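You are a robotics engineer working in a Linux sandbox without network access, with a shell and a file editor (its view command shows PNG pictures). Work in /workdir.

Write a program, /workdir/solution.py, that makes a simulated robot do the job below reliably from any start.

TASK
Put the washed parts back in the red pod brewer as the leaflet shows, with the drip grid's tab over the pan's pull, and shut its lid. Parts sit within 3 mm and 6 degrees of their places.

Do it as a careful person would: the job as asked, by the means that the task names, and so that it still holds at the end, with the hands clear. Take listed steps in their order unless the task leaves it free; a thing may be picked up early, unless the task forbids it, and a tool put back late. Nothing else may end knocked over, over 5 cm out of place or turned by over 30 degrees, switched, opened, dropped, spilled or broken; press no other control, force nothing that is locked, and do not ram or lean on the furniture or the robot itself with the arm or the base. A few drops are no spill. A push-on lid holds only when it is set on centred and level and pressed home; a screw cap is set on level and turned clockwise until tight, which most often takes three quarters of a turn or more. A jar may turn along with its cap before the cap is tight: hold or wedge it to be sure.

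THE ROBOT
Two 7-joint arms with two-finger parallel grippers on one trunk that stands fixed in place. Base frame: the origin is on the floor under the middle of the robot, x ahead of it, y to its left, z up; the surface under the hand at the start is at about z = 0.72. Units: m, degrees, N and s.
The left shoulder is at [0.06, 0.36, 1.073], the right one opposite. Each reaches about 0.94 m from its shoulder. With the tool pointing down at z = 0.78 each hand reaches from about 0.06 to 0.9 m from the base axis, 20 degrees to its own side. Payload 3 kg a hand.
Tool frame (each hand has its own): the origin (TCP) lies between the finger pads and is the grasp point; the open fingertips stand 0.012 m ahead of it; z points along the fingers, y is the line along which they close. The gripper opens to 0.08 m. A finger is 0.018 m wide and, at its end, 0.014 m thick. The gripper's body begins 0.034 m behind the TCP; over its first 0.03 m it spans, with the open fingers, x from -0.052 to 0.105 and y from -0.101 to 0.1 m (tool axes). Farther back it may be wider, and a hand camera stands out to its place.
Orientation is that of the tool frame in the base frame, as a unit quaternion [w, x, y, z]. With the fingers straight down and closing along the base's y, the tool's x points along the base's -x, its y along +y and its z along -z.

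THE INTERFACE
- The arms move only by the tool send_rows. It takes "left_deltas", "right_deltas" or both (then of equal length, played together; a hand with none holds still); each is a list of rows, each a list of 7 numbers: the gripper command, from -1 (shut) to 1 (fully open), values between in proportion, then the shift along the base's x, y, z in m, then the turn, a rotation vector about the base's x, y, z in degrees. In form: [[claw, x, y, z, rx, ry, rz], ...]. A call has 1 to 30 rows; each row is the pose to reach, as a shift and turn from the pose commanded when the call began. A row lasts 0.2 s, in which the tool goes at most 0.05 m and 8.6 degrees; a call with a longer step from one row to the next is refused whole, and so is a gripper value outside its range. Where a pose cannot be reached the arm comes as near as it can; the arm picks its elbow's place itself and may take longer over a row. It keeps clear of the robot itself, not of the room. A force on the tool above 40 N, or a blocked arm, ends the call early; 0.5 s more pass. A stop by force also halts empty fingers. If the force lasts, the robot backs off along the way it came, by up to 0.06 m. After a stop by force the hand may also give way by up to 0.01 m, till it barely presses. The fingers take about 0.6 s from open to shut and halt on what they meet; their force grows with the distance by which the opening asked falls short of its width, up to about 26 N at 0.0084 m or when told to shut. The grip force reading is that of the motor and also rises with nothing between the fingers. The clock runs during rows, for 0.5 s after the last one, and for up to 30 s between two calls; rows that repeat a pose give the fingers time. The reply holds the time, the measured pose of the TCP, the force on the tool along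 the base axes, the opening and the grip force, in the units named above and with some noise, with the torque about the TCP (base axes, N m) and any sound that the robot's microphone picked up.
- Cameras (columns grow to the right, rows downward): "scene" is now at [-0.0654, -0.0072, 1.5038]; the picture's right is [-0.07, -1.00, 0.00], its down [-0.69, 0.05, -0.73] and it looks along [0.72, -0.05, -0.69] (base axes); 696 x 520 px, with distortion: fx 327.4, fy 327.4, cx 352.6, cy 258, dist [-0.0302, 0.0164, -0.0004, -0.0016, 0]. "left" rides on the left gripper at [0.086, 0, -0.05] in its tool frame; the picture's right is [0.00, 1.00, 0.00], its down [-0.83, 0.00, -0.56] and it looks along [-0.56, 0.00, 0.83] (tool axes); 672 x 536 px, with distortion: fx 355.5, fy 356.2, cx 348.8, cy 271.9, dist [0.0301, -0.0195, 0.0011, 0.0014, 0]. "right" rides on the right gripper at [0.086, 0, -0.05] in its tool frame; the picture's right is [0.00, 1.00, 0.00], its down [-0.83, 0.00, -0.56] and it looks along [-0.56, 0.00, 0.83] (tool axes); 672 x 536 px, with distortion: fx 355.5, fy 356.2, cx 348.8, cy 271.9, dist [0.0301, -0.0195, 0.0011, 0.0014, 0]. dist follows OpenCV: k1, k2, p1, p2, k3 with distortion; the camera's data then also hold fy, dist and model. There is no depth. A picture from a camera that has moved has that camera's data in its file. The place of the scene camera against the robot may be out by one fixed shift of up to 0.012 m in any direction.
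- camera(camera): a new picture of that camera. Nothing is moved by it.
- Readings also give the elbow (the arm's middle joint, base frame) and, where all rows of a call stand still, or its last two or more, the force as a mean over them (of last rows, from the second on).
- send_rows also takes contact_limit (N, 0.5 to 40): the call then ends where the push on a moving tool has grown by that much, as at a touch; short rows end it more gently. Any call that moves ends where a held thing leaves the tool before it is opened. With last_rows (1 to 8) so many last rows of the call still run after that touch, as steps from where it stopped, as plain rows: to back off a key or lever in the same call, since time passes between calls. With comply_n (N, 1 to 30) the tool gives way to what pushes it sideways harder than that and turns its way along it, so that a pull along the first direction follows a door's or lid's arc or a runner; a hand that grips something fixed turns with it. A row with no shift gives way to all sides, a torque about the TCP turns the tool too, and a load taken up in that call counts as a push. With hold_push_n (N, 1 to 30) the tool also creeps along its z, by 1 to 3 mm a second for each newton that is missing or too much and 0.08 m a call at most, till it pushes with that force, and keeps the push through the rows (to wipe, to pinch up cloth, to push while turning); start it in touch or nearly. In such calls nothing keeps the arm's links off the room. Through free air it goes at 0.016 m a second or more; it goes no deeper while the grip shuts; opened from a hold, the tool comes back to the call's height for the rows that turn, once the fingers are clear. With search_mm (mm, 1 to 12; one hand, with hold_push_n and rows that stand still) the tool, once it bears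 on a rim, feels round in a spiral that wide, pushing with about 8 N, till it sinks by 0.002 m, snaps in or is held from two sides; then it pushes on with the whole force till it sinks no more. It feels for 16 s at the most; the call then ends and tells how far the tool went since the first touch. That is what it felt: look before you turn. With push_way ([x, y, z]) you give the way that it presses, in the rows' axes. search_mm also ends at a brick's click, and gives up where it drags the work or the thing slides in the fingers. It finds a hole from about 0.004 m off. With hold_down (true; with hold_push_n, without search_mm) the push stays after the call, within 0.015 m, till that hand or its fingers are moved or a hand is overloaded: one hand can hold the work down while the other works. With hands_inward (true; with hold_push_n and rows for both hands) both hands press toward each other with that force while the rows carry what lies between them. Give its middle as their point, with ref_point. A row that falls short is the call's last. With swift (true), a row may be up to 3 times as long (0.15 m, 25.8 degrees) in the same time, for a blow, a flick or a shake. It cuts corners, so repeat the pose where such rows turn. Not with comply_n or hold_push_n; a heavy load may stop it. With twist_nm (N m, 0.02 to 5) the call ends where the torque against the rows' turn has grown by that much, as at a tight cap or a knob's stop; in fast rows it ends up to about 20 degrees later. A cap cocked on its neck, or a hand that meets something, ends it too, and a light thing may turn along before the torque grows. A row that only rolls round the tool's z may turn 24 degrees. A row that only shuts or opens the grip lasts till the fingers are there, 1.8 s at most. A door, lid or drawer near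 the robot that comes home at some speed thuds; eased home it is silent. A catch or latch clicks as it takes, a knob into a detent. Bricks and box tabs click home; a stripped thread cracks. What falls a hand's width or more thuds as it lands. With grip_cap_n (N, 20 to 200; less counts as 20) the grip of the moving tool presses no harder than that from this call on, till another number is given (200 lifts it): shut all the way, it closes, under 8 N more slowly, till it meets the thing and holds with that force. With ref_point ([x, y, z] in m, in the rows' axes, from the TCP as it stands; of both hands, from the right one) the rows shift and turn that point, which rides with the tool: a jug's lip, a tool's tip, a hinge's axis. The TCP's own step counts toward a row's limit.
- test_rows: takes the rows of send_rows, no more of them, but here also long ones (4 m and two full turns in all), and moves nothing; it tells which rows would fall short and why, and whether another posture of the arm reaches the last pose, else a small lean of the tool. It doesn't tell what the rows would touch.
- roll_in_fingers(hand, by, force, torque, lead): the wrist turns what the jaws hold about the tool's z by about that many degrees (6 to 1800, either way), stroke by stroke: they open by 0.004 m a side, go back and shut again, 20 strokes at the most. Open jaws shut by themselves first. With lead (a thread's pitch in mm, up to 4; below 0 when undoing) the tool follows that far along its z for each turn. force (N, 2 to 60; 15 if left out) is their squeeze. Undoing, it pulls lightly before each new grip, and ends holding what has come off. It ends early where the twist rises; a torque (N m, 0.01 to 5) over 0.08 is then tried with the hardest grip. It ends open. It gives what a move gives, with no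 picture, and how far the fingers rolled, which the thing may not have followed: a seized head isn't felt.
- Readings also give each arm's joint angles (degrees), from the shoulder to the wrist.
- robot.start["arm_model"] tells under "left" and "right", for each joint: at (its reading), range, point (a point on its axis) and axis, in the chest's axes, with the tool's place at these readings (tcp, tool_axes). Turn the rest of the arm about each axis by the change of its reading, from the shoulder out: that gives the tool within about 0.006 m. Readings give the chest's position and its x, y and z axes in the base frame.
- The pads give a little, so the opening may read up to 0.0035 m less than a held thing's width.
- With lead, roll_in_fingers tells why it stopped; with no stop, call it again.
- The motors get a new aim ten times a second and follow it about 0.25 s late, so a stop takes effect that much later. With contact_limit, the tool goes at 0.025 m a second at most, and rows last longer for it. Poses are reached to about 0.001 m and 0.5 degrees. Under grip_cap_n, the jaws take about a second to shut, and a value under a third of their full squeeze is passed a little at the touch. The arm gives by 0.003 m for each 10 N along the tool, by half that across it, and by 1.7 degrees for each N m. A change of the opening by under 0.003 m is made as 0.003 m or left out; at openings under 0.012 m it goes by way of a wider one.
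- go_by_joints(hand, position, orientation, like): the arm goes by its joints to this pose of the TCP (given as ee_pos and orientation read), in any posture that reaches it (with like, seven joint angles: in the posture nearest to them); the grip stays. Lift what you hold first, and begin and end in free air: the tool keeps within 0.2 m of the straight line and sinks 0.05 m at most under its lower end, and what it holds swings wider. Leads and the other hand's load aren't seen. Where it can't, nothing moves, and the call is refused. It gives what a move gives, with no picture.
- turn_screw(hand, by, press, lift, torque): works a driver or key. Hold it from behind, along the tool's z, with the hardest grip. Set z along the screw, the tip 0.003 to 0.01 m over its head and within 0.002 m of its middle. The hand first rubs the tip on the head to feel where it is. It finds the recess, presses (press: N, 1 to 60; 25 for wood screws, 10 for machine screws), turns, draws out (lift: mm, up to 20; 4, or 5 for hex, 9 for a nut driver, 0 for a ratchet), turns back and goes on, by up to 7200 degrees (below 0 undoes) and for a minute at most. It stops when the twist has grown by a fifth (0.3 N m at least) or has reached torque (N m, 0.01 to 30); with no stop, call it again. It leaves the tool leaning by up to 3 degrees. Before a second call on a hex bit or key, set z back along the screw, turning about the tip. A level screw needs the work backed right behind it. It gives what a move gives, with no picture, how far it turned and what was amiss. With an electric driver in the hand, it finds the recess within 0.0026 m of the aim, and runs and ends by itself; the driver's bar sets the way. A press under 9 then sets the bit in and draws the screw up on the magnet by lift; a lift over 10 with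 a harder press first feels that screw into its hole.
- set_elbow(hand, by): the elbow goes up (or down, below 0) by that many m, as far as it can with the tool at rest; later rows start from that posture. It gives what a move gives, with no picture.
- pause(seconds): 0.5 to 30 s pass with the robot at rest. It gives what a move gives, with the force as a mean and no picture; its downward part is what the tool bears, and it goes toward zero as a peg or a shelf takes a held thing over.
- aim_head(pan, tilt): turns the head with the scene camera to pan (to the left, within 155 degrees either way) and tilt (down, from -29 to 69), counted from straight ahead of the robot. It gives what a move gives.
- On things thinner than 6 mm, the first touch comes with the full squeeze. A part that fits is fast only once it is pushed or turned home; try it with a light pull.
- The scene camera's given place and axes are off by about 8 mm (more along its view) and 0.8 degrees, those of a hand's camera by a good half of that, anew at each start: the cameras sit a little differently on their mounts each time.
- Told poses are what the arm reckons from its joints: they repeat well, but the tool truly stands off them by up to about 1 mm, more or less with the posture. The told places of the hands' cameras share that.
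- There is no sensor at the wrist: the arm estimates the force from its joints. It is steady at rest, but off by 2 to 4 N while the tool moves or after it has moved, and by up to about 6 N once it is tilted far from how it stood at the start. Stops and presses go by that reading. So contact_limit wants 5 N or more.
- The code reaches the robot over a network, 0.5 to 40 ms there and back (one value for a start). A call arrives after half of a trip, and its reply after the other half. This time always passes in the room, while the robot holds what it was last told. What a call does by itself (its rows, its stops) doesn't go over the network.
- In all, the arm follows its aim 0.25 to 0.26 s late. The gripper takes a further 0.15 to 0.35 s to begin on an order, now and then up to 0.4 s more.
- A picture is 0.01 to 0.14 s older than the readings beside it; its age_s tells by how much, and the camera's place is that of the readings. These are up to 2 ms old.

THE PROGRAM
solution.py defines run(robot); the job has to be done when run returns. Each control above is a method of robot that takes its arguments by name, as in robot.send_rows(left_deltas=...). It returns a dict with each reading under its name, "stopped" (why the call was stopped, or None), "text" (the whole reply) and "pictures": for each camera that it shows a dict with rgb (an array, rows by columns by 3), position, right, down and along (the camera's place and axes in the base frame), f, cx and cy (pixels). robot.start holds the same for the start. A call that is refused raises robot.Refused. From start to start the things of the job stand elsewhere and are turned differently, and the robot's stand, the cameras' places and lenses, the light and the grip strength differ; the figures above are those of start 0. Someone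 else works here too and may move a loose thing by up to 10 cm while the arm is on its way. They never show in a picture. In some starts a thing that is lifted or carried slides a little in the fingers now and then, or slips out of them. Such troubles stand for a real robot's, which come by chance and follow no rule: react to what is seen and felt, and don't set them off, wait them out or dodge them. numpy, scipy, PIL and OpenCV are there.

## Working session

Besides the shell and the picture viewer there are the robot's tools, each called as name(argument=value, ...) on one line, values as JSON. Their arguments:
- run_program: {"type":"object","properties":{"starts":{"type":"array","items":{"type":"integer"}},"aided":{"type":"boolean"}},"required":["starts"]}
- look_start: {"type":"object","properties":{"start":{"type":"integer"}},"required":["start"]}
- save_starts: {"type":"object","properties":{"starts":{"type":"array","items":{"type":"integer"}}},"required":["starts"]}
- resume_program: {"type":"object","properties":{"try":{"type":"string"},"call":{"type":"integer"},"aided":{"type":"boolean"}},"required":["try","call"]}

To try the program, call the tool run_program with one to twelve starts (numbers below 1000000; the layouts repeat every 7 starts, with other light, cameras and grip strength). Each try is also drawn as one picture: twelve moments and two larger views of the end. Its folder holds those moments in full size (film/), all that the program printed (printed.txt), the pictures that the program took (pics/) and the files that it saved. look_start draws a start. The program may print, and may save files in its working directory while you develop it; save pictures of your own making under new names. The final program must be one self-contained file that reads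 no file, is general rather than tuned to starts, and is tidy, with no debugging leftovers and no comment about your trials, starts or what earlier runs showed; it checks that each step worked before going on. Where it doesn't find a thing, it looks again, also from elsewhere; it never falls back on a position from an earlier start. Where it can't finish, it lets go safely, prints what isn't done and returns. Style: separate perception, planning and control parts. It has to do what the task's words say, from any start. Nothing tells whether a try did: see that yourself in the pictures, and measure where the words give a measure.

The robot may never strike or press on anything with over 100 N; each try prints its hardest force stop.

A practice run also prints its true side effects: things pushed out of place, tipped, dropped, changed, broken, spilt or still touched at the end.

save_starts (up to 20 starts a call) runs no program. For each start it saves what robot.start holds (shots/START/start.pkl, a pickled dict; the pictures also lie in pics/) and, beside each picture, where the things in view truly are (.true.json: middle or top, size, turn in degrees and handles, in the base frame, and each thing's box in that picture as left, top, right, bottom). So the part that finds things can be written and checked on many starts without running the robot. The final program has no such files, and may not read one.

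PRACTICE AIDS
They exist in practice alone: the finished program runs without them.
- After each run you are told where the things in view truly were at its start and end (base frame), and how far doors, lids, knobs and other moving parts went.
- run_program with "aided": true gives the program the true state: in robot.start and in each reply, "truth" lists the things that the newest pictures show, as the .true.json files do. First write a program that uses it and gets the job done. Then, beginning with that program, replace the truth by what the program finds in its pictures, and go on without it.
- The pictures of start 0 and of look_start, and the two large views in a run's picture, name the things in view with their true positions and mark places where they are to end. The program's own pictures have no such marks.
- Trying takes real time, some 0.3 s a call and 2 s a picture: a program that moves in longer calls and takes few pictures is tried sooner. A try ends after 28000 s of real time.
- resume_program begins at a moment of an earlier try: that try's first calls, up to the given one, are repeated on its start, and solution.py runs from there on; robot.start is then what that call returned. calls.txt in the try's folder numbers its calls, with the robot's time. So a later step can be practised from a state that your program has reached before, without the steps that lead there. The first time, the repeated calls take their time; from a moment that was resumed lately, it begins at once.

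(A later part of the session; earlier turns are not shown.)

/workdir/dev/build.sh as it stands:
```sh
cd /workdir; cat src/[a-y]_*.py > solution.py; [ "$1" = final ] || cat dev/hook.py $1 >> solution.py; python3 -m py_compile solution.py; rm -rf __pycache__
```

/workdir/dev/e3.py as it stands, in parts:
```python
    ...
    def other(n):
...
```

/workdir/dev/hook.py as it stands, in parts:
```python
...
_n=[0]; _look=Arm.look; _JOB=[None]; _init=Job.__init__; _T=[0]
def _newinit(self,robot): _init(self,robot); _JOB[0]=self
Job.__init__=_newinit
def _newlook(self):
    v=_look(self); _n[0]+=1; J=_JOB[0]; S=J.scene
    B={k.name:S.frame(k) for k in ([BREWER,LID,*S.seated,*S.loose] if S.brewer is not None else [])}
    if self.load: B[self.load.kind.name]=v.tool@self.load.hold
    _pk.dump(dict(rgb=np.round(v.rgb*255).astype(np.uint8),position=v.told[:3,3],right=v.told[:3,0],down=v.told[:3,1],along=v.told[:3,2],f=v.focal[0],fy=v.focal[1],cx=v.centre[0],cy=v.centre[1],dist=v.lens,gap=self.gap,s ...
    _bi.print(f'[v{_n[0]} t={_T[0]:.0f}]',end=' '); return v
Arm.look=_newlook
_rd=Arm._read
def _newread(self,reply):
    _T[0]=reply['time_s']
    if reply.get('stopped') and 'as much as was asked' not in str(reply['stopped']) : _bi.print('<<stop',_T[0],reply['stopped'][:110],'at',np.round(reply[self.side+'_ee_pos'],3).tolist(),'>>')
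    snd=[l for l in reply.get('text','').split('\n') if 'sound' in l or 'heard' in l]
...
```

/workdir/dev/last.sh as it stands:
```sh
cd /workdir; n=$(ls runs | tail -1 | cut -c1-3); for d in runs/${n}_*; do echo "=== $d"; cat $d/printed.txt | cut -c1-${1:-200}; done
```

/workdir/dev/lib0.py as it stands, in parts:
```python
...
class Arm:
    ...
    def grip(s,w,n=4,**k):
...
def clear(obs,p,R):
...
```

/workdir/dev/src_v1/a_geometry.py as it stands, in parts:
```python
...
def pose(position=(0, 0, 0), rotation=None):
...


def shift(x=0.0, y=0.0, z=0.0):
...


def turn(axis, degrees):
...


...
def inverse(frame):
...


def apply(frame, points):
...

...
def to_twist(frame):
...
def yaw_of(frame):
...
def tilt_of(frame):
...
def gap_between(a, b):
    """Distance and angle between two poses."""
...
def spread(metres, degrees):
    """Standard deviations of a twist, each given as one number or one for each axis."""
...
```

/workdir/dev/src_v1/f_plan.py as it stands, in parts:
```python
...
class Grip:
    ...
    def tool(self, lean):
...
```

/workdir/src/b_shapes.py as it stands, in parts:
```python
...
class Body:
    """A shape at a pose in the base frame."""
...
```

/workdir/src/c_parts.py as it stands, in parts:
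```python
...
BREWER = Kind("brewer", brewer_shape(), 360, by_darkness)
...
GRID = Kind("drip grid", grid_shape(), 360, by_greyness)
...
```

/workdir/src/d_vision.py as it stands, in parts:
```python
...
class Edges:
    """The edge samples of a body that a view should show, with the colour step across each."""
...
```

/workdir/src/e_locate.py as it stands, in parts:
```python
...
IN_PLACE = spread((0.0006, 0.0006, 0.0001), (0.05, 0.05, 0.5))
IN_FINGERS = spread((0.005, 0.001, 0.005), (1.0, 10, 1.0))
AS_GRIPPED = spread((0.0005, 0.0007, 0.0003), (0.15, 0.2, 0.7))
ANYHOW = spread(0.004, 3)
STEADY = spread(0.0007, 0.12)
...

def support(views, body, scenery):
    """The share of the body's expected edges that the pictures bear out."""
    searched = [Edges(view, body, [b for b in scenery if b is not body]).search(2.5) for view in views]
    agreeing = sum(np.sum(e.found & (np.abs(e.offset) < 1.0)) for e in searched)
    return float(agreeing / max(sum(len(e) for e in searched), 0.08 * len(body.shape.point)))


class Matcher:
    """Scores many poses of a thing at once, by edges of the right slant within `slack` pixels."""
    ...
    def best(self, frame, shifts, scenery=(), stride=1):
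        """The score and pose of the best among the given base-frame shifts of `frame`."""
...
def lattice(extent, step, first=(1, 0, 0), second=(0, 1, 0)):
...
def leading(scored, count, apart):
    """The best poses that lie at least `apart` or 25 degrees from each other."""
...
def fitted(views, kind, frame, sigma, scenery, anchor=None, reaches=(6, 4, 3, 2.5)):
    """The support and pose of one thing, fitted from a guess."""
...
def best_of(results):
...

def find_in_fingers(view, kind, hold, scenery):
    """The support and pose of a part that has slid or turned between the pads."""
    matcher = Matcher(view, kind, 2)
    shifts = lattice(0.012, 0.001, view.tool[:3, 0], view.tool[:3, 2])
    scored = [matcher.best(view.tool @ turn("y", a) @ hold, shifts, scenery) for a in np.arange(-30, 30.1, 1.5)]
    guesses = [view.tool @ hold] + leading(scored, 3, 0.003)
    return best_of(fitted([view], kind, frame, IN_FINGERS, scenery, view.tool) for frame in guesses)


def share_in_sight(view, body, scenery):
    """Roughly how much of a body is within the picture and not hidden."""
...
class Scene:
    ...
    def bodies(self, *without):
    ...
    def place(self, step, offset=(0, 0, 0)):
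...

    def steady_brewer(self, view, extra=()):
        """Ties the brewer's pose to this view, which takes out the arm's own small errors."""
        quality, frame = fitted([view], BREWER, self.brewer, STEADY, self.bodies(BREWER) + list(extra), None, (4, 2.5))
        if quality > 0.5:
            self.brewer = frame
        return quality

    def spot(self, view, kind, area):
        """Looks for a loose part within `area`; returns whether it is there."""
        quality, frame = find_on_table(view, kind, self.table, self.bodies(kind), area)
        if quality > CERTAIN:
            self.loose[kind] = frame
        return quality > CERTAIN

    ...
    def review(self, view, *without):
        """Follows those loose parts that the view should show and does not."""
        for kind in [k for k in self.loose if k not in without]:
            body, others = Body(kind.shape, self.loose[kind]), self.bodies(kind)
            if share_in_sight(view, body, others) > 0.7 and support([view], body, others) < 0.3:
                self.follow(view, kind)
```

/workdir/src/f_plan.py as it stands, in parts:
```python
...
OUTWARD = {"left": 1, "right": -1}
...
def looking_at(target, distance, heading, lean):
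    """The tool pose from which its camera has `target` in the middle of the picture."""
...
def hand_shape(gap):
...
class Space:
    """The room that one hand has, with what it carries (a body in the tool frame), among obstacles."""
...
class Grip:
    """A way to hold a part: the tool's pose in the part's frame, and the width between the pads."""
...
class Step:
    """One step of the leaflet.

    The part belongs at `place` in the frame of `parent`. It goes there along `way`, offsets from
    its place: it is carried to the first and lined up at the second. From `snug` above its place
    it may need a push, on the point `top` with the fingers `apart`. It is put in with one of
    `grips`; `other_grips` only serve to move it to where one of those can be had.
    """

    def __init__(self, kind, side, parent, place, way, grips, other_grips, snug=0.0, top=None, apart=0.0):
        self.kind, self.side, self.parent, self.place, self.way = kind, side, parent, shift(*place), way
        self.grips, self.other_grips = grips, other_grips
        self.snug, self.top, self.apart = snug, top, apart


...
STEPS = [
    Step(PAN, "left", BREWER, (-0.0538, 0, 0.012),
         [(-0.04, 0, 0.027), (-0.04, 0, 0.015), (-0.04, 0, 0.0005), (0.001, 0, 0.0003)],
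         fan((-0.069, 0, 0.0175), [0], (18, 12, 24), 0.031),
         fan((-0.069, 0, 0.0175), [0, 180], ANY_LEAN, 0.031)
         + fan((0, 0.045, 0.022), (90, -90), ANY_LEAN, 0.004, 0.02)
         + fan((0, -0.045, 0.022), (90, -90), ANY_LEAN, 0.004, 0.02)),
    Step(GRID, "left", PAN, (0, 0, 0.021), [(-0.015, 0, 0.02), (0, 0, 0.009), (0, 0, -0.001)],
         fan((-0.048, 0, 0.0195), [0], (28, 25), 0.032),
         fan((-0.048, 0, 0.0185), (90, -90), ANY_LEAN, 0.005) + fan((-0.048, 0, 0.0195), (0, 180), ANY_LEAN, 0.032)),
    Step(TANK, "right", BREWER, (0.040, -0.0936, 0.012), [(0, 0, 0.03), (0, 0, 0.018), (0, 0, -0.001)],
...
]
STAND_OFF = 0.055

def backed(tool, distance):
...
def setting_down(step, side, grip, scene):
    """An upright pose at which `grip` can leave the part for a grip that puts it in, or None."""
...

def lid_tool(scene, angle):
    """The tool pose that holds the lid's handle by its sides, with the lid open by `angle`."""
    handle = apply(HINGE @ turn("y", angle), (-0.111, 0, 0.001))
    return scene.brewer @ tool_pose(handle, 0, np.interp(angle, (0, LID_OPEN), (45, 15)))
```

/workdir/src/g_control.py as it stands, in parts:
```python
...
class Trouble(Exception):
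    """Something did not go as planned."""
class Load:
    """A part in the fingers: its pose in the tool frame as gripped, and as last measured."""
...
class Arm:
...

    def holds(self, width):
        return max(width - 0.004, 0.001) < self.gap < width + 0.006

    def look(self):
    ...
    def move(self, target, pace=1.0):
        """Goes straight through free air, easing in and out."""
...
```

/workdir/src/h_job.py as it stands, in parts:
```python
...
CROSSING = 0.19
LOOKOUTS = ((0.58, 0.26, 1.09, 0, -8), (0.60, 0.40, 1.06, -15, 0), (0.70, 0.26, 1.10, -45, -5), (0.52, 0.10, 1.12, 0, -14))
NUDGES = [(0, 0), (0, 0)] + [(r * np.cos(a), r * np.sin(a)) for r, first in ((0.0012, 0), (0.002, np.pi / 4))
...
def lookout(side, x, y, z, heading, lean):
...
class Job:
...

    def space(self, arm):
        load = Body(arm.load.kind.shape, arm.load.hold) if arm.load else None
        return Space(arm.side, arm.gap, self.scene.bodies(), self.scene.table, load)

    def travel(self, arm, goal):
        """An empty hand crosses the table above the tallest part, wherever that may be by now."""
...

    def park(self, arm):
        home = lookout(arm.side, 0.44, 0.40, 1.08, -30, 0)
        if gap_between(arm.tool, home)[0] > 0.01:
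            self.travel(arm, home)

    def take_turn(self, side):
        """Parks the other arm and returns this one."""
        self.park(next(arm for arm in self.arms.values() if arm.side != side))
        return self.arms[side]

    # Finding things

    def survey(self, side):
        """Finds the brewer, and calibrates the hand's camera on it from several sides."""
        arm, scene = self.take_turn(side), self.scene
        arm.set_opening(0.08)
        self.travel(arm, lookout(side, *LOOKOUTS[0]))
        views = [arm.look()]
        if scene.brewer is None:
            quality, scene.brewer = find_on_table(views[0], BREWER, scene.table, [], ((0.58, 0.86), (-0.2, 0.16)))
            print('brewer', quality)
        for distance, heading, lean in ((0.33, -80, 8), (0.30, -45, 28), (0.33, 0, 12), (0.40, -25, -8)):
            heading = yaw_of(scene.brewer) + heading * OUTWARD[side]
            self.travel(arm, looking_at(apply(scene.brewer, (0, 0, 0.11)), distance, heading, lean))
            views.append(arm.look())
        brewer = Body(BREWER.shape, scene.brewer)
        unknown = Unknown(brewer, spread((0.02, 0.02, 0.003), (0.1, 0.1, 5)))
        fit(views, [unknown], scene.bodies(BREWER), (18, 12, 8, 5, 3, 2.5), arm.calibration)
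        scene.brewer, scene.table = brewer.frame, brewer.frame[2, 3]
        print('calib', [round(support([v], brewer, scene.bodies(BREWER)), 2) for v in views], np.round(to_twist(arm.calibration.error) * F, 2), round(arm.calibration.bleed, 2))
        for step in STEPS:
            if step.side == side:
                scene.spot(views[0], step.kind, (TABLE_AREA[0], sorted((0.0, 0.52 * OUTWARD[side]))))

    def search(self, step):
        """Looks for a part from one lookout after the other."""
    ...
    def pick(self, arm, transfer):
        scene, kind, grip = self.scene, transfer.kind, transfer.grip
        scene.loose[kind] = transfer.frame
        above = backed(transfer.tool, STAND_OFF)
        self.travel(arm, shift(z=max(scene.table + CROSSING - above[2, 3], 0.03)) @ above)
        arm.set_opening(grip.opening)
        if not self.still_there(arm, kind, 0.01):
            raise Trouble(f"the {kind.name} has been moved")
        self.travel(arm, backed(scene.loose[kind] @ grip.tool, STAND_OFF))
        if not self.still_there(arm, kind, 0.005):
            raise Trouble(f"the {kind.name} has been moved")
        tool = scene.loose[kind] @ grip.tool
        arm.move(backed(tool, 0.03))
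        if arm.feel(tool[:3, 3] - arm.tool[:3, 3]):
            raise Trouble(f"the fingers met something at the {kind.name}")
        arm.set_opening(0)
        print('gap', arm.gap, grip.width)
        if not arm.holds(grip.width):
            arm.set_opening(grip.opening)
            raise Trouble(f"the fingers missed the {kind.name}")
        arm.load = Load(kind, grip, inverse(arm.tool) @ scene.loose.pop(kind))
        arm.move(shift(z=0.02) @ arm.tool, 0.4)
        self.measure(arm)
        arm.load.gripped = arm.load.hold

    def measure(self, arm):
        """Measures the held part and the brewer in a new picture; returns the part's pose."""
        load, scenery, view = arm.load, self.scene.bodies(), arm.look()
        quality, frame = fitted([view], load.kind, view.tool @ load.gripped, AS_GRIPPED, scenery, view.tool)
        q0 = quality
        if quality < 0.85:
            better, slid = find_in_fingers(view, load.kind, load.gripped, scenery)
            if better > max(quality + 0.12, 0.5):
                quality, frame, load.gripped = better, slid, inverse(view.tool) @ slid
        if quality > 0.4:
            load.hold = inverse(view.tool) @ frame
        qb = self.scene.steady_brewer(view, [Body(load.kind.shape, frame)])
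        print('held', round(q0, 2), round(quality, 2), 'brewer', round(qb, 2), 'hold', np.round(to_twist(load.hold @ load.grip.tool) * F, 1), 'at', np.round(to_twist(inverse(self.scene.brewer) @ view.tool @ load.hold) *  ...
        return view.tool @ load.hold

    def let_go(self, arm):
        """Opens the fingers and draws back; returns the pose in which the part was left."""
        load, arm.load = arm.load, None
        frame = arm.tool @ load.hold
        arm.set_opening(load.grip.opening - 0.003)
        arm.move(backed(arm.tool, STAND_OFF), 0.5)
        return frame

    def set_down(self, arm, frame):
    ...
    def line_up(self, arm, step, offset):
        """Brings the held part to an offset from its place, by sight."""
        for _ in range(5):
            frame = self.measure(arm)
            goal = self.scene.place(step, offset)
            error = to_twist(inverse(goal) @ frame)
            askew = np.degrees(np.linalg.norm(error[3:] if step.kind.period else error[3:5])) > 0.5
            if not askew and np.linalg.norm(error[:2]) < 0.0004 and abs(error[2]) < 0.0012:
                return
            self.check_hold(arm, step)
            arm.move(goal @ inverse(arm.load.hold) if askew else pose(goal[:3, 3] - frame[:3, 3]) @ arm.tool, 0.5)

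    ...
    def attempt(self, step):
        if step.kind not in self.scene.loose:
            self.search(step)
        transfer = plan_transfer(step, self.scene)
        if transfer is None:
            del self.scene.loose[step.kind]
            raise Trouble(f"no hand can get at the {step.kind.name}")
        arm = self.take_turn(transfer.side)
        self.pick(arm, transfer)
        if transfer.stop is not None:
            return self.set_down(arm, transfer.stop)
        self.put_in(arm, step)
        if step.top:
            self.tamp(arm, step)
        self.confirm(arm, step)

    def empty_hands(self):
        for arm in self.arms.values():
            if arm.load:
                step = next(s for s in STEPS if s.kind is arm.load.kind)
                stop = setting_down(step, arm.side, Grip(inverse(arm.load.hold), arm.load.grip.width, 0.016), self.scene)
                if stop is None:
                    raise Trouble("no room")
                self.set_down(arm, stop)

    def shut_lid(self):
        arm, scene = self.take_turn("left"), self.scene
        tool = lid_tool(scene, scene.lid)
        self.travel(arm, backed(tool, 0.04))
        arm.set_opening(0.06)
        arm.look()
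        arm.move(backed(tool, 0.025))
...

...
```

View /workdir/dev/m.png

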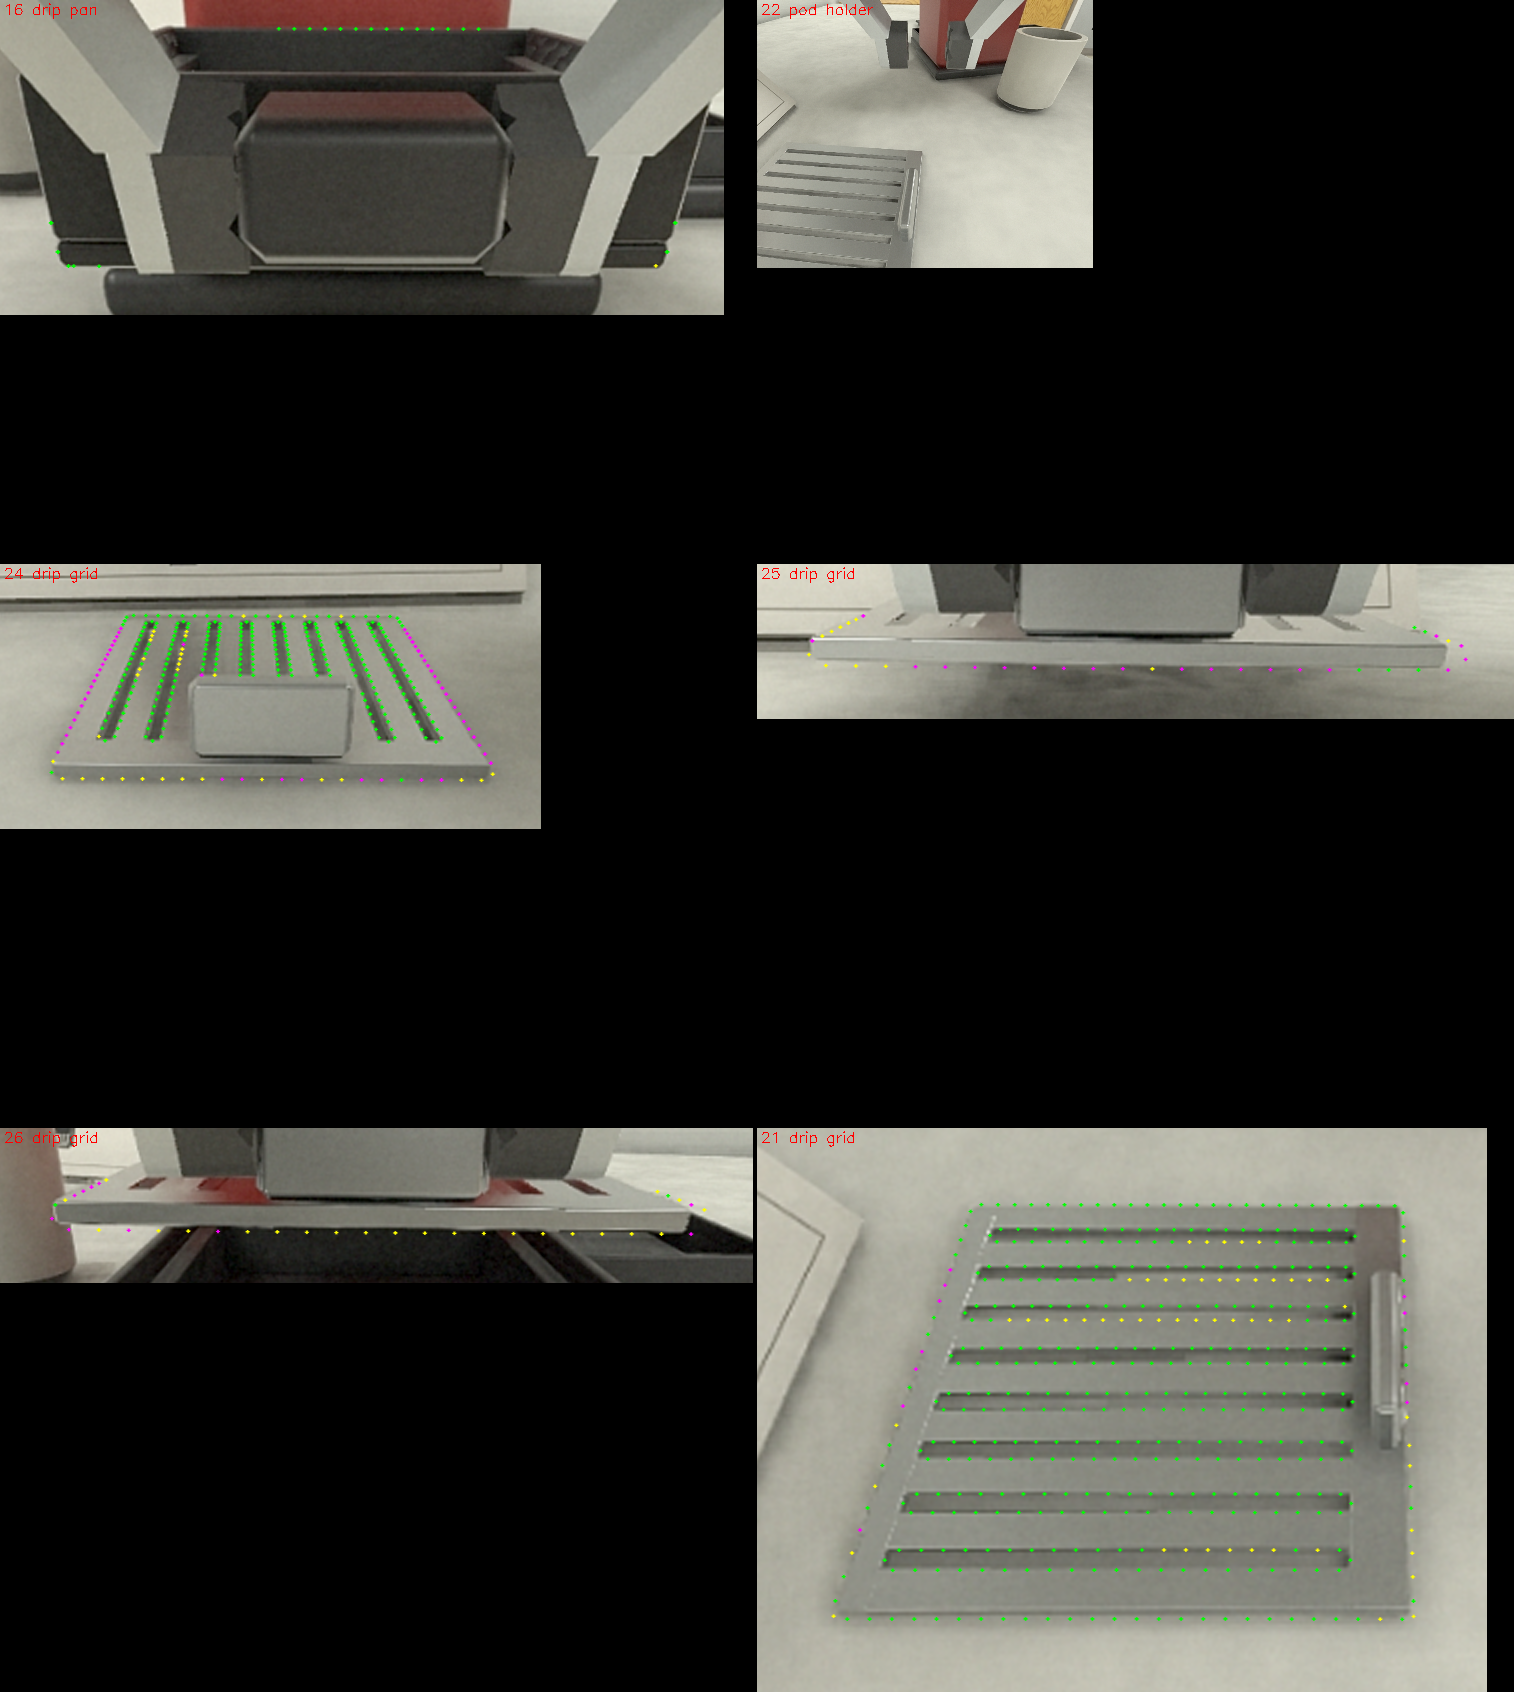

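```bash
cd /workdir && python3 - <<'E'
p='src/e_locate.py'; s=open(p).read()
s=s.replace('''def find_in_fingers(view, kind, hold, scenery):
    """The support and pose of a part that has slid or turned between the pads."""
    matcher = Matcher(view, kind, 2)
    shifts = lattice(0.012, 0.001, view.tool[:3, 0], view.tool[:3, 2])
    scored = [matcher.best(view.tool @ turn("y", a) @ hold, shifts, scenery) for a in np.arange(-30, 30.1, 1.5)]
    guesses = [view.tool @ hold] + leading(scored, 3, 0.003)
    return best_of(fitted([view], kind, frame, IN_FINGERS, scenery, view.tool) for frame in guesses)
''','''def find_in_fingers(view, kind, tool, hold, scenery):
    """The support and pose of a part that has slid or turned between the pads."""
    matcher = Matcher(view, kind, 2)
    shifts = lattice(0.012, 0.001, tool[:3, 0], tool[:3, 2])
    scored = [matcher.best(tool @ turn("y", a) @ hold, shifts, scenery) for a in np.arange(-30, 30.1, 1.5)]
    guesses = [tool @ hold] + leading(scored, 3, 0.003)
    return best_of(fitted([view], kind, frame, IN_FINGERS, scenery, tool) for frame in guesses)
''')
s=s.replace('''def support(views, body, scenery):
    """The share of the body's expected edges that the pictures bear out."""
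    searched = [Edges(view, body, [b for b in scenery if b is not body]).search(2.5) for view in views]
    agreeing = sum(np.sum(e.found & (np.abs(e.offset) < 1.0)) for e in searched)
    return float(agreeing / max(sum(len(e) for e in searched), 0.08 * len(body.shape.point)))
''','''def agreement(views, body, scenery):
    """How many of the body's edge samples the pictures bear out, and how many they should."""
    searched = [Edges(view, body, scenery).search(2.5) for view in views]
    return sum(np.sum(e.found & (np.abs(e.offset) < 1.0)) for e in searched), sum(len(e) for e in searched)


def support(views, body, scenery):
    agreeing, expected = agreement(views, body, scenery)
    return float(agreeing / max(expected, 0.08 * len(body.shape.point)))
''')
s=s.replace('''            body, others = Body(kind.shape, self.loose[kind]), self.bodies(kind)
            if share_in_sight(view, body, others) > 0.7 and support([view], body, others) < 0.3:
''','''            agreeing, expected = agreement([view], Body(kind.shape, self.loose[kind]), self.bodies(kind))
            if expected > 50 and agreeing < 0.25 * expected:
''')
a=s.index('    def steady_brewer'); b=s.index('    def spot(')
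s=s[:a]+'''    def brewer_in(self, view, others=()):
        """The brewer's pose as this view has it, with its arm's own small errors; None if not seen."""
        quality, frame = fitted([view], BREWER, self.brewer, STEADY, [*self.bodies(BREWER), *others], None, (4, 2.5))
        print('(brewer', round(quality, 2), np.round(to_twist(inverse(self.brewer) @ frame)[:3] * 1e3, 1), end=') ')
        return frame if quality > 0.5 else None

    def tie_brewer_to(self, view, others=()):
        seen = self.brewer_in(view, others)
        self.brewer = self.brewer if seen is None else seen

    def tie_to_brewer(self, view, others=()):
        seen = self.brewer_in(view, others)
        if seen is not None:
            view.told = self.brewer @ inverse(seen) @ view.told
        return seen is not None

'''+s[b:]
s=s.replace("AS_GRIPPED = spread((0.0005, 0.0007, 0.0003), (0.15, 0.2, 0.7))","AS_GRIPPED = spread((0.001, 0.0003, 0.0005), (0.15, 0.3, 0.5))")
s=s.replace("IN_FINGERS = spread((0.005, 0.001, 0.005), (1.0, 10, 1.0))","IN_FINGERS = spread((0.005, 0.0004, 0.005), (0.5, 10, 0.7))")
open(p,'w').write(s)

p='src/f_plan.py'; s=open(p).read()
s=s.replace('''    `grips`; `other_grips` only serve to move it to where one of those can be had.
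''','''    `grips`; `other_grips` only serve to move it to where one of those can be had. The hand's
    own camera sees a held part of the `flat` sort edge-on, so the other hand's camera measures it.
''')
s=s.replace("grips, other_grips, snug=0.0, top=None, apart=0.0):","grips, other_grips, snug=0.0, top=None, apart=0.0, flat=False):")
s=s.replace("self.snug, self.top, self.apart = snug, top, apart","self.snug, self.top, self.apart, self.flat = snug, top, apart, flat")
s=s.replace("ANY_LEAN, 0.004, 0.02)),\n    Step(GRID","ANY_LEAN, 0.004, 0.02), flat=True),\n    Step(GRID")
s=s.replace("ANY_LEAN, 0.032)),","ANY_LEAN, 0.032),\n         flat=True),")
s=s.replace("STAND_OFF = 0.055","STEP_OF = {step.kind: step for step in STEPS}\nSTAND_OFF = 0.055")
s=s.replace('''def lid_tool(''','''def side_view(scene):
    """The right hand's pose for watching the pan and the grid go in."""
    return looking_at(apply(scene.brewer, (-0.075, 0, 0.04)), 0.39, yaw_of(scene.brewer) + 82, 20)


def lid_tool(''')
open(p,'w').write(s)

p='src/g_control.py'; s=open(p).read()
s=s.replace('''    def holds(self''','''    def hand(self):
        return Body(hand_shape(self.gap), self.tool)

    def holds(self''')
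open(p,'w').write(s)

p='src/h_job.py'; s=open(p).read()
s=s.replace("return Space(arm.side, arm.gap, self.scene.bodies(), self.scene.table, load)","return Space(arm.side, arm.gap, [*self.scene.bodies(), self.other(arm).hand()], self.scene.table, load)")
s=s.replace('''    def space(self''','''    def other(self, arm):
        return next(other for other in self.arms.values() if other is not arm)

    def space(self''')
a=s.index('    def park('); b=s.index('    # Finding things')
s=s[:a]+'''    def park(self, arm, post=None):
        post = lookout(arm.side, *PARKING) if post is None else post
        if gap_between(arm.tool, post)[0] > 0.01:
            self.travel(arm, post)

    def take_turn(self, side, post=None):
        """Returns this side's arm, with the other one parked or at `post`."""
        arm = self.arms[side]
        if post is not None and arm.tool[1, 3] * OUTWARD[side] < 0 and arm.tool[2, 3] > 0.9:
            self.park(arm)
        self.park(self.other(arm), post)
        return arm

'''+s[b:]
s=s.replace("LOOKOUTS = (","PARKING = (0.44, 0.40, 1.08, -30, 0)\nLOOKOUTS = (")
s=s.replace('''        arm.move(backed(tool, 0.03))
        if arm.feel''','''        arm.move(backed(tool, 0.028))
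        if arm.feel''')
s=s.replace('''        arm.load = Load(kind, grip, inverse(arm.tool) @ scene.loose.pop(kind))
        arm.move(shift(z=0.02) @ arm.tool, 0.4)
        self.measure(arm)
        arm.load.gripped = arm.load.hold
''','''        hold = inverse(arm.tool) @ scene.loose.pop(kind)
        arm.load = Load(kind, grip, shift(y=-(hold @ grip.tool)[1, 3]) @ hold)
        arm.move(shift(z=0.02) @ arm.tool, 0.5)
''')
a=s.index('    def measure('); b=s.index('    def let_go')
s=s[:a]+'''    def measure(self, arm):
        """Measures the held part against the brewer in a new picture; returns the part's pose."""
        load, scene = arm.load, self.scene
        kind, scenery = load.kind, scene.bodies()
        if STEP_OF[kind].flat:
            view = self.other(arm).look()
            scenery.append(arm.hand())
            scene.tie_to_brewer(view, [arm.hand(), Body(kind.shape, arm.tool @ load.hold)])
        else:
            view = arm.look()
            scene.tie_brewer_to(view, [Body(kind.shape, arm.tool @ load.hold)])
        quality, frame = fitted([view], kind, arm.tool @ load.gripped, AS_GRIPPED, scenery, arm.tool)
        q0 = quality
        if quality < 0.75:
            better, slid = find_in_fingers(view, kind, arm.tool, load.gripped, scenery)
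            if better > max(quality + 0.15, 0.6):
                quality, frame, load.gripped = better, slid, inverse(arm.tool) @ slid
        if quality > 0.5:
            load.hold = inverse(arm.tool) @ frame
        print('held', round(q0, 2), round(quality, 2), 'hold', np.round(to_twist(load.hold @ load.grip.tool) * F, 1), 'at', np.round(to_twist(inverse(scene.place(STEP_OF[kind])) @ arm.tool @ load.hold) * F, 1), TRUTH(kind, arm.tool @ load.hold))
        return arm.tool @ load.hold

'''+s[b:]
s=s.replace('''        self.measure(arm)
        arm.move(shift(z=0.012)''','''        if not STEP_OF[kind].flat:
            self.measure(arm)
        arm.move(shift(z=0.012)''')
s=s.replace("for _ in range(5):\n            frame = self.measure","for _ in range(4):\n            frame = self.measure").replace("< 0.0004 and abs(error[2]) < 0.0012","< 0.0005 and abs(error[2]) < 0.002")
s=s.replace('''        views = [arm.look()]
        scene.steady_brewer(views[0])
        quality, frame = fitted(views, kind, self.scene.place(step), ANYHOW, scene.bodies(kind))
        print('placed', kind.name, round(quality, 2), np.round(to_twist(inverse(self.scene.place(step)) @ frame) * F, 1))
        quality, frame = fitted(views, kind, self.scene.place(step), IN_PLACE, scene.bodies(kind))
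''','''        views, scenery = [arm.look()], scene.bodies(kind)
        scene.tie_brewer_to(views[0])
        if step.flat:
            views.append(self.other(arm).look())
            scene.tie_to_brewer(views[1], [arm.hand()])
        quality, frame = fitted(views, kind, self.scene.place(step), ANYHOW, scenery)
        print('placed', kind.name, round(quality, 2), np.round(to_twist(inverse(self.scene.place(step)) @ frame) * F, 1), TRUTH(kind, frame))
        quality, frame = fitted(views, kind, self.scene.place(step), IN_PLACE, scenery)
''')
s=s.replace("arm = self.take_turn(transfer.side)\n","arm = self.take_turn(transfer.side, side_view(self.scene) if step.flat and transfer.stop is None else None)\n")
a=s.index('    def empty_hands'); b=s.index('    def shut_lid')
s=s[:a]+'''    def empty_hands(self):
        for arm in [arm for arm in self.arms.values() if arm.load]:
            load = arm.load
            for hold in (load.hold, inverse(load.grip.tool)):
                stop = setting_down(STEP_OF[load.kind], arm.side, Grip(inverse(hold), load.grip.width, 0.016), self.scene)
                if stop is not None:
                    load.hold = hold
                    return self.set_down(arm, stop)
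            raise Trouble(f"there is no room to set the {load.kind.name} down")

'''+s[b:]
open(p,'w').write(s)
p='dev/hook.py'; s=open(p).read()
s=s.replace("    if self.load: B[self.load.kind.name]=v.tool@self.load.hold","    for a in J.arms.values():\n        if a.load: B[a.load.kind.name]=a.tool@a.load.hold")
s=s.replace("load=self.load and self.load.kind.name","load=self.load and self.load.kind.name,truth=dict(_TR),hand=(J.other(self).gap,J.other(self).tool)")
s=s.replace("def _newinit(self,robot): _init(self,robot); _JOB[0]=self","""_TR={}
def _newinit(self,robot):
    cam=robot.camera
    def camera(**k):
        r=cam(**k); _TR.clear(); _TR.update({t['name']:t for t in r.get('truth',[])}); return r
    robot.camera=camera
    _init(self,robot); _JOB[0]=self
def TRUTH(kind,frame):
    t=[t for n,t in _TR.items() if n.endswith(kind.name)]
    if not t: return ''
    c=apply(frame,kind.middle)
    return f"ERR {np.round((c-t[0]['centre'])*1e3,1)} tilt {tilt_of(frame):.1f}/{t[0].get('tilt')}"
""")
open(p,'w').write(s)
E
bash dev/build.sh
```

```text
(no output)
```

run_program(starts=[0], aided=true)

```text
start 0: the program ran to its end; ended at 387 s after 233 calls; force stops 0; side effects: none; picture: runs/012_start0/film.png
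truly, at the start (base frame, m): red pod brewer middle [0.713, -0.042, 0.833], turned -75.0 degrees; pod holder middle [0.706, 0.12, 0.752], turned -86.0 degrees; slim water tank middle [0.731, -0.411, 0.8], turned -80.0 degrees; water filter middle [0.627, -0.216, 0.793], turned -94.0 degrees; tank cover middle [0.784, -0.245, 0.733], turned 18.0 degrees; black drip pan middle [0.634, 0.218, 0.733], turned -91.0 degrees; drip grid middle [0.854, 0.172, 0.73], turned -89.0 degrees; red pod brewer lid middle [0.733, 0.0, 0.992], turned to 105.0 degrees (shut 0.0, open 105.0)
truly, at the end (base frame, m): red pod brewer middle [0.713, -0.042, 0.833], turned -75.0 degrees; pod holder middle [0.706, 0.12, 0.752], turned -86.0 degrees; slim water tank middle [0.767, -0.089, 0.812], turned -75.0 degrees; water filter middle [0.767, -0.088, 0.809], turned -36.0 degrees; tank cover middle [0.784, -0.245, 0.733], turned 18.0 degrees; black drip pan middle [0.64, -0.025, 0.745], turned -75.0 degrees; drip grid middle [0.652, -0.022, 0.762], turned -76.0 degrees
truly, parts that move: red pod brewer lid turns from 0 (shut) to 105 (open) degrees: 105 at the start, 105 to 105 on the way, 105 at the end
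tank cover True 1.00 [-0.3  0.2 -0.1  0. ]
[v58 t=302] find tank cover 0.64 (0.7833,-0.2468,0.7203) yaw -72.3 tilt 0 0.8s
follow tank cover False 0.69 [0. 0. 0. 0.]
TROUBLE tank cover the tank cover is no longer where it was
[v59 t=310] find tank cover 1.00 (0.7842,-0.2470,0.7203) yaw -72.4 tilt 0 1.6s

PLAN tank cover at (0.7842,-0.2470,0.7203) yaw -72.4 tilt 0: ('tank cover', 'right', 'w 0.047 heading 18 lean 18 stop', None) 0.1s
[v60 t=316] follow tank cover True 1.00 [-0.4  0.3 -0.1 -0. ]
[v61 t=318] find tank cover 0.64 (0.7833,-0.2467,0.7205) yaw -72.3 tilt 0 0.8s
follow tank cover False 0.65 [0. 0. 0. 0.]
TROUBLE tank cover the tank cover is no longer where it was
[v62 t=325] find tank cover 1.00 (0.7841,-0.2472,0.7203) yaw -72.4 tilt 0 1.5s

PLAN tank cover at (0.7841,-0.2472,0.7203) yaw -72.4 tilt 0: ('tank cover', 'right', 'w 0.047 heading 18 lean 18 stop', None) 0.1s
[v63 t=332] follow tank cover True 1.00 [-0.4  0.4  0.   0. ]
[v64 t=333] find tank cover 0.64 (0.7834,-0.2467,0.7202) yaw -72.3 tilt 0 0.8s
follow tank cover False 0.51 [0. 0. 0. 0.]
TROUBLE tank cover the tank cover is no longer where it was
[v65 t=341] find tank cover 1.00 (0.7843,-0.2472,0.7203) yaw -72.4 tilt 0 1.5s

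PLAN tank cover at (0.7843,-0.2472,0.7203) yaw -72.4 tilt 0: ('tank cover', 'right', 'w 0.047 heading 18 lean 18 stop', None) 0.1s
[v66 t=347] follow tank cover True 1.00 [-0.6  0.6 -0.   0.1]
[v67 t=349] find tank cover 0.61 (0.7832,-0.2468,0.7205) yaw -72.4 tilt 0 0.8s
follow tank cover False 0.66 [0. 0. 0. 0.]
TROUBLE tank cover the tank cover is no longer where it was
[v68 t=357] find tank cover 1.00 (0.7841,-0.2467,0.7203) yaw -72.4 tilt 0 1.5s

PLAN tank cover at (0.7841,-0.2467,0.7203) yaw -72.4 tilt 0: ('tank cover', 'right', 'w 0.047 heading 18 lean 18 stop', None) 0.1s
[v69 t=363] follow tank cover True 1.00 [-0.2  0.4  0.   0. ]
[v70 t=365] find tank cover 0.64 (0.7833,-0.2467,0.7202) yaw -72.4 tilt 0 0.7s
follow tank cover False 0.68 [0. 0. 0. 0.]
TROUBLE tank cover the tank cover is no longer where it was
[v71 t=372] find tank cover 1.00 (0.7844,-0.2471,0.7204) yaw -72.4 tilt 0 1.4s

PLAN tank cover at (0.7844,-0.2471,0.7204) yaw -72.4 tilt 0: ('tank cover', 'right', 'w 0.047 heading 18 lean 18 stop', None) 0.1s
[v72 t=378] follow tank cover True 1.00 [-0.7  0.2 -0.1  0.1]
[v73 t=380] find tank cover 0.64 (0.7831,-0.2466,0.7203) yaw -72.3 tilt 0 0.7s
follow tank cover False 0.66 [0. 0. 0. 0.]
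TROUBLE tank cover the tank cover is no longer where it was
```

```bash
bash /workdir/dev/last.sh | tail -n +11 | head -c 6000
```

```text
find pod holder 1.00 (0.7071,0.1199,0.7202) yaw -0.3 tilt 0 0.4s

PLAN drip pan at (0.6470,0.2173,0.7204) yaw -1.3 tilt 0: ('drip pan', 'left', 'w 0.031 heading -1 lean 18 stop', None) 0.1s
[v11 t=69] follow drip pan True 1.00 [ 0.  -0.2 -0.1  0. ]
[v12 t=71] follow drip pan True 0.92 [0.1 0.2 0.1 0.1]
gap 0.032 0.031
[v13 t=85] (brewer 0.77 [ 0.4 -0.8  0.2]) held 0.96 0.96 hold [ 0.7 -0.1  0.4 -0.3  0.   0.2] at [-40.7  -0.6  26.6   0.2  -0.1  -0.7] ERR [ 0.9 -0.2 -0.5] tilt 0.2/0
[v14 t=86] (brewer 0.79 [ 0.4 -0.8  0.2]) held 0.98 0.98 hold [ 0.6 -0.1  0.6 -0.3  0.   0.2] at [-39.4   0.4  14.4  -0.3   0.2   0.2] ERR [ 1.  -0.  -0.6] tilt 0.4/0
[v15 t=87] (brewer 0.79 [ 0.5 -0.8  0.2]) held 0.98 0.98 hold [ 0.6 -0.1  0.5 -0.3 -0.   0.1] at [-39.9  -0.7  15.4  -0.4   0.1   0.2] ERR [ 0.8 -0.2 -0.6] tilt 0.5/0
[v16 t=88] (brewer 0.77 [ 0.5 -0.7  0.2]) held 0.97 0.97 hold [ 0.4 -0.1  0.6 -0.3  0.   0.2] at [-40.9  -0.4  15.2  -0.4   0.2   0.1] ERR [ 0.8 -0.2  0.2] tilt 0.5/1
[v17 t=91] (brewer 0.79 [ 0.5 -0.8  0.2]) held 0.92 0.92 hold [ 0.4 -0.1  0.6 -0.3  0.1  0. ] at [-40.1   0.2   0.6  -0.4   0.2   0.3] ERR [ 0.4 -0.4 -0.4] tilt 0.6/1
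stage [-40.    0.    0.5] False [ 1.1 -0.4  1.2] [-40.1   0.2   0.6  -0.4   0.2   0.3]
[v18 t=95] (brewer 0.8 [ 0.4 -0.8  0.3]) held 0.8 0.8 hold [ 0.6 -0.1  0.5 -0.3  0.2 -0.2] at [-0.4 -0.2 -0.2 -0.5  0.3  0.4] ERR [ 0.   0.1 -0.2] tilt 0.6/0
stage [1.  0.  0.3] False [-3.4  0.6  0.7] [-0.4 -0.2 -0.2 -0.5  0.3  0.4]
[v19 t=98] (brewer 0.36 [0.3 0.4 0.2]) [v20 t=98] (brewer 0.8 [ 0.7 -0.8  0.2]) placed drip pan 0.8 [ 0.2 -0.7  0.2 -0.6  0.1 -0.3] ERR [ 0.6 -0.1  0.2] tilt 0.7/0
   flat 0.82 [ 0.1 -0.3  0.  -0.  -0.  -0.1]

PLAN drip grid at (0.8550,0.1712,0.7205) yaw 0.5 tilt 0: ('drip grid', 'left', 'w 0.005 heading -89 lean 15 stop', '(0.7045,0.2918,0.7203) yaw 0.0 tilt 0') 0.3s
[v21 t=115] follow drip grid True 0.90 [-0.3  0.4 -0.2  0.2]
[v22 t=117] follow drip grid True 0.82 [ 0.5  0.1 -0.2 -0. ]
gap 0.0057 0.005

PLAN drip grid at (0.7045,0.2918,0.7203) yaw 0.0 tilt 0: ('drip grid', 'left', 'w 0.032 heading 0 lean 28 stop', None) 0.1s
[v23 t=145] follow drip grid True 0.99 [ 0.4  0.7 -0.  -0.4]
[v24 t=148] follow drip grid True 0.92 [-0.2 -0.   0.2 -0. ]
gap 0.0317 0.032
[v25 t=163] (brewer 0.79 [ 0.6 -0.9  0.1]) held 0.95 0.95 hold [ 0.4 -0.  -0.8 -0.1  0.2  0.4] at [-15.6  -0.8  19.2   0.1   0.4  -0.5] ERR [-0.3 -0.4  0.2] tilt 0.3/0
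[v26 t=164] (brewer 0.79 [ 0.6 -0.9  0.1]) held 0.94 0.94 hold [ 0.6 -0.1 -0.6 -0.1  0.3  0.5] at [ 0.3  0.5  8.2  0.1  0.1 -0. ] ERR [-0.3 -0.2 -0.7] tilt 0.1/0
[v27 t=165] (brewer 0.79 [ 0.6 -0.9  0.1]) held 0.95 0.95 hold [ 0.4  0.  -1.  -0.1  0.2  0.4] at [-0.1 -0.7  9.2  0.   0.1  0.1] ERR [-0.4 -0.4 -0.8] tilt 0.1/0
[v28 t=166] (brewer 0.8 [ 0.6 -0.9  0.2]) held 0.95 0.95 hold [ 0.4  0.  -1.  -0.1  0.3  0.4] at [-0.2 -0.6  9.2  0.   0.1  0.1] ERR [-0.4 -0.4 -0.8] tilt 0.1/0
[v29 t=169] (brewer 0.79 [ 0.7 -0.9  0.1]) held 1.0 1.0 hold [ 0.4 -0.1 -0.7 -0.2  0.1  0.4] at [-0.3  0.3 -1.1  0.1 -0.1  0.1] ERR [ 0.2  0.4 -1.1] tilt 0.1/0
stage [ 0.  0. -1.] False [1.  0.9 1.7] [-0.3  0.3 -1.1  0.1 -0.1  0.1]
[v30 t=172] (brewer 0.67 [0.3 0.2 0.4]) [v31 t=172] (brewer 0.78 [ 0.4 -1.  -0.3]) placed drip grid 0.99 [-0.4 -0.3 -1.2 -0.   0.2 -0.2] ERR [0.6 0.1 0.2] tilt 0.2/0
   flat 0.88 [-0.8 -0.4 -0.7  0.   0.  -0.2]

PLAN water tank at (0.7312,-0.4122,0.7210) yaw 9.0 tilt 0: ('water tank', 'right', 'w 0.003 heading 99 lean 15 stop', None) 0.1s
[v32 t=184] follow water tank True 0.88 [ 0.6 -0.9 -0.3  0.5]
[v33 t=185] follow water tank True 0.93 [ 0.1 -0.2  0.3  0.3]
gap 0.003 0.003
[v34 t=198] (brewer 0.71 [-0.2 -0.6 -0.3]) held 0.87 0.87 hold [-1.6  0.3  1.2 -0.   0.  -0.2] at [-0.9  1.2 30.2  0.2 -0.   0.1] ERR [ 0.4 -1.5  0.9] tilt 0.0/0
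[v35 t=199] (brewer 0.63 [ 0.1 -0.1  0. ]) held 0.84 0.84 hold [-1.7  0.3  1.3 -0.1  0.1 -0.1] at [ 0.8  0.2 17.8  0.1 -0.1 -0. ] ERR [ 0.5 -0.9  0.6] tilt 0.0/0
[v36 t=200] (brewer 0.64 [ 0.  -0.1 -0.1]) held 0.82 0.82 hold [-1.6  0.3  1.3 -0.   0.1 -0.2] at [-0.6 -0.4 18.2  0.1 -0.1  0. ] ERR [ 0.3 -0.9  0.9] tilt 0.0/0
[v37 t=201] (brewer 0.64 [ 0.1 -0.   0. ]) held 0.82 0.82 hold [-1.6  0.3  1.2 -0.   0.1 -0.2] at [-0.6 -0.4 18.2  0.1 -0.1 -0. ] ERR [ 0.4 -0.9  0.9] tilt 0.0/0
[v38 t=204] (brewer 0.59 [-0.2  0.3  0.2]) held 0.59 0.59 hold [0.8 0.2 0.5 0.1 0.3 0.3] at [ 0.7 -4.7 -0.3  0.  -0.1 -0.4] ERR [ 1.3 -4.5  0.7] tilt 0.0/0
stage [ 0.  0. -1.] False [-1.7  1.1  1.1] [ 0.4 -4.5 -0.   0.  -0.1 -0.4]
[v39 t=206] (brewer 0.63 [ 0.1  0.1 -0. ]) held 0.84 0.84 hold [-1.6  0.3  1.2 -0.1  0.1 -0.1] at [ 0.3  1.5 17.   0.2 -0.  -0. ] ERR [ 0.6 -1.6  0.9] tilt 0.0/0
[v40 t=208] (brewer 0.63 [0.  0.  0.2]) held 0.84 0.84 hold [-1.6  0.3  1.2 -0.1  0.1 -0.1] at [-0.1  0.6 17.5  0.2 -0.   0. ] ERR [ 0.4 -1.6  0.6] tilt 0.0/0
[v41 t=209] (brewer 0.63 [ 0.1 -0.2 -0.2]) held 0.84 0.84 hold [-1.7  0.3  1.3 -0.1  0.1 -0.1] at [ 0.5 -0.6 17.8  0.2 -0.  -0. ] ERR [ 0.4 -0.7  0.8] tilt 0.0/0
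[v42 t=210] (brewer 0.63 [-0.1 -0.2 -0.5]) held 0.84 0.84 hold [-1.7  0.3  1.3 -0.   0.1 -0.1] at [-0.4  0.4 18.3  0.2 -0.   0. ] ERR [ 0.3 -1.1  0.8] tilt 0.0/0
[v43 t=213] (brewer 0.6 [0.1 0.1 0.5]) held 0.46 0.46 hold [-1.7  0.3  1.3 -0.   0.1 -0.1] at [-0.3 -1.1 -0.4  0.3 -0.1  0.1] ERR [ 0.8 -1.7  0.6] tilt 0.0/0
stage [ 0.  0. -1.] False [ 0.6 -0.2 -0.3] [-0.2 -1.1  0.1  0.3 -0.1  0.1]
[v44 t=217] (brewer 0.85 [0.1 0.4 0.3]) placed water tank 0.86 [-0.  -1.2 -0.3 -0.4 -0.1 -0.2] ERR [ 0.9 -0.5  1. ] tilt 0.5/0
   flat 0.79 [-0.1 -0.7 -0.1 -0.  -0.   0. ]

PLAN water filter at (0.6274,-0.2170,0.7207) yaw -0.0 tilt 0: ('water filter', 'right', 'w 0.02 heading 45 lean 15 stop', None) 0.6s
[v45 t=223] follow water filter True 0.99 [-0.  -0.6 -0.3  0.7]
[v46 t=224] follow water filter True 0.97 [ 0.1  0.2 -0.1  0.4]
gap 0.0197 0.02
[v47 t=239] (brewer 0.89 [ 0.  -0.1 -0.4]) held 0.7 0.7 hold [-0.5  0.4 -0.4 -0.4  0.   1.2] at [ -2.1  -0.  178.8   0.2   0.5  -1.1] ERR [ 0.  -1.3  0.5] tilt 0.0/1
[v48 t=241] 
```

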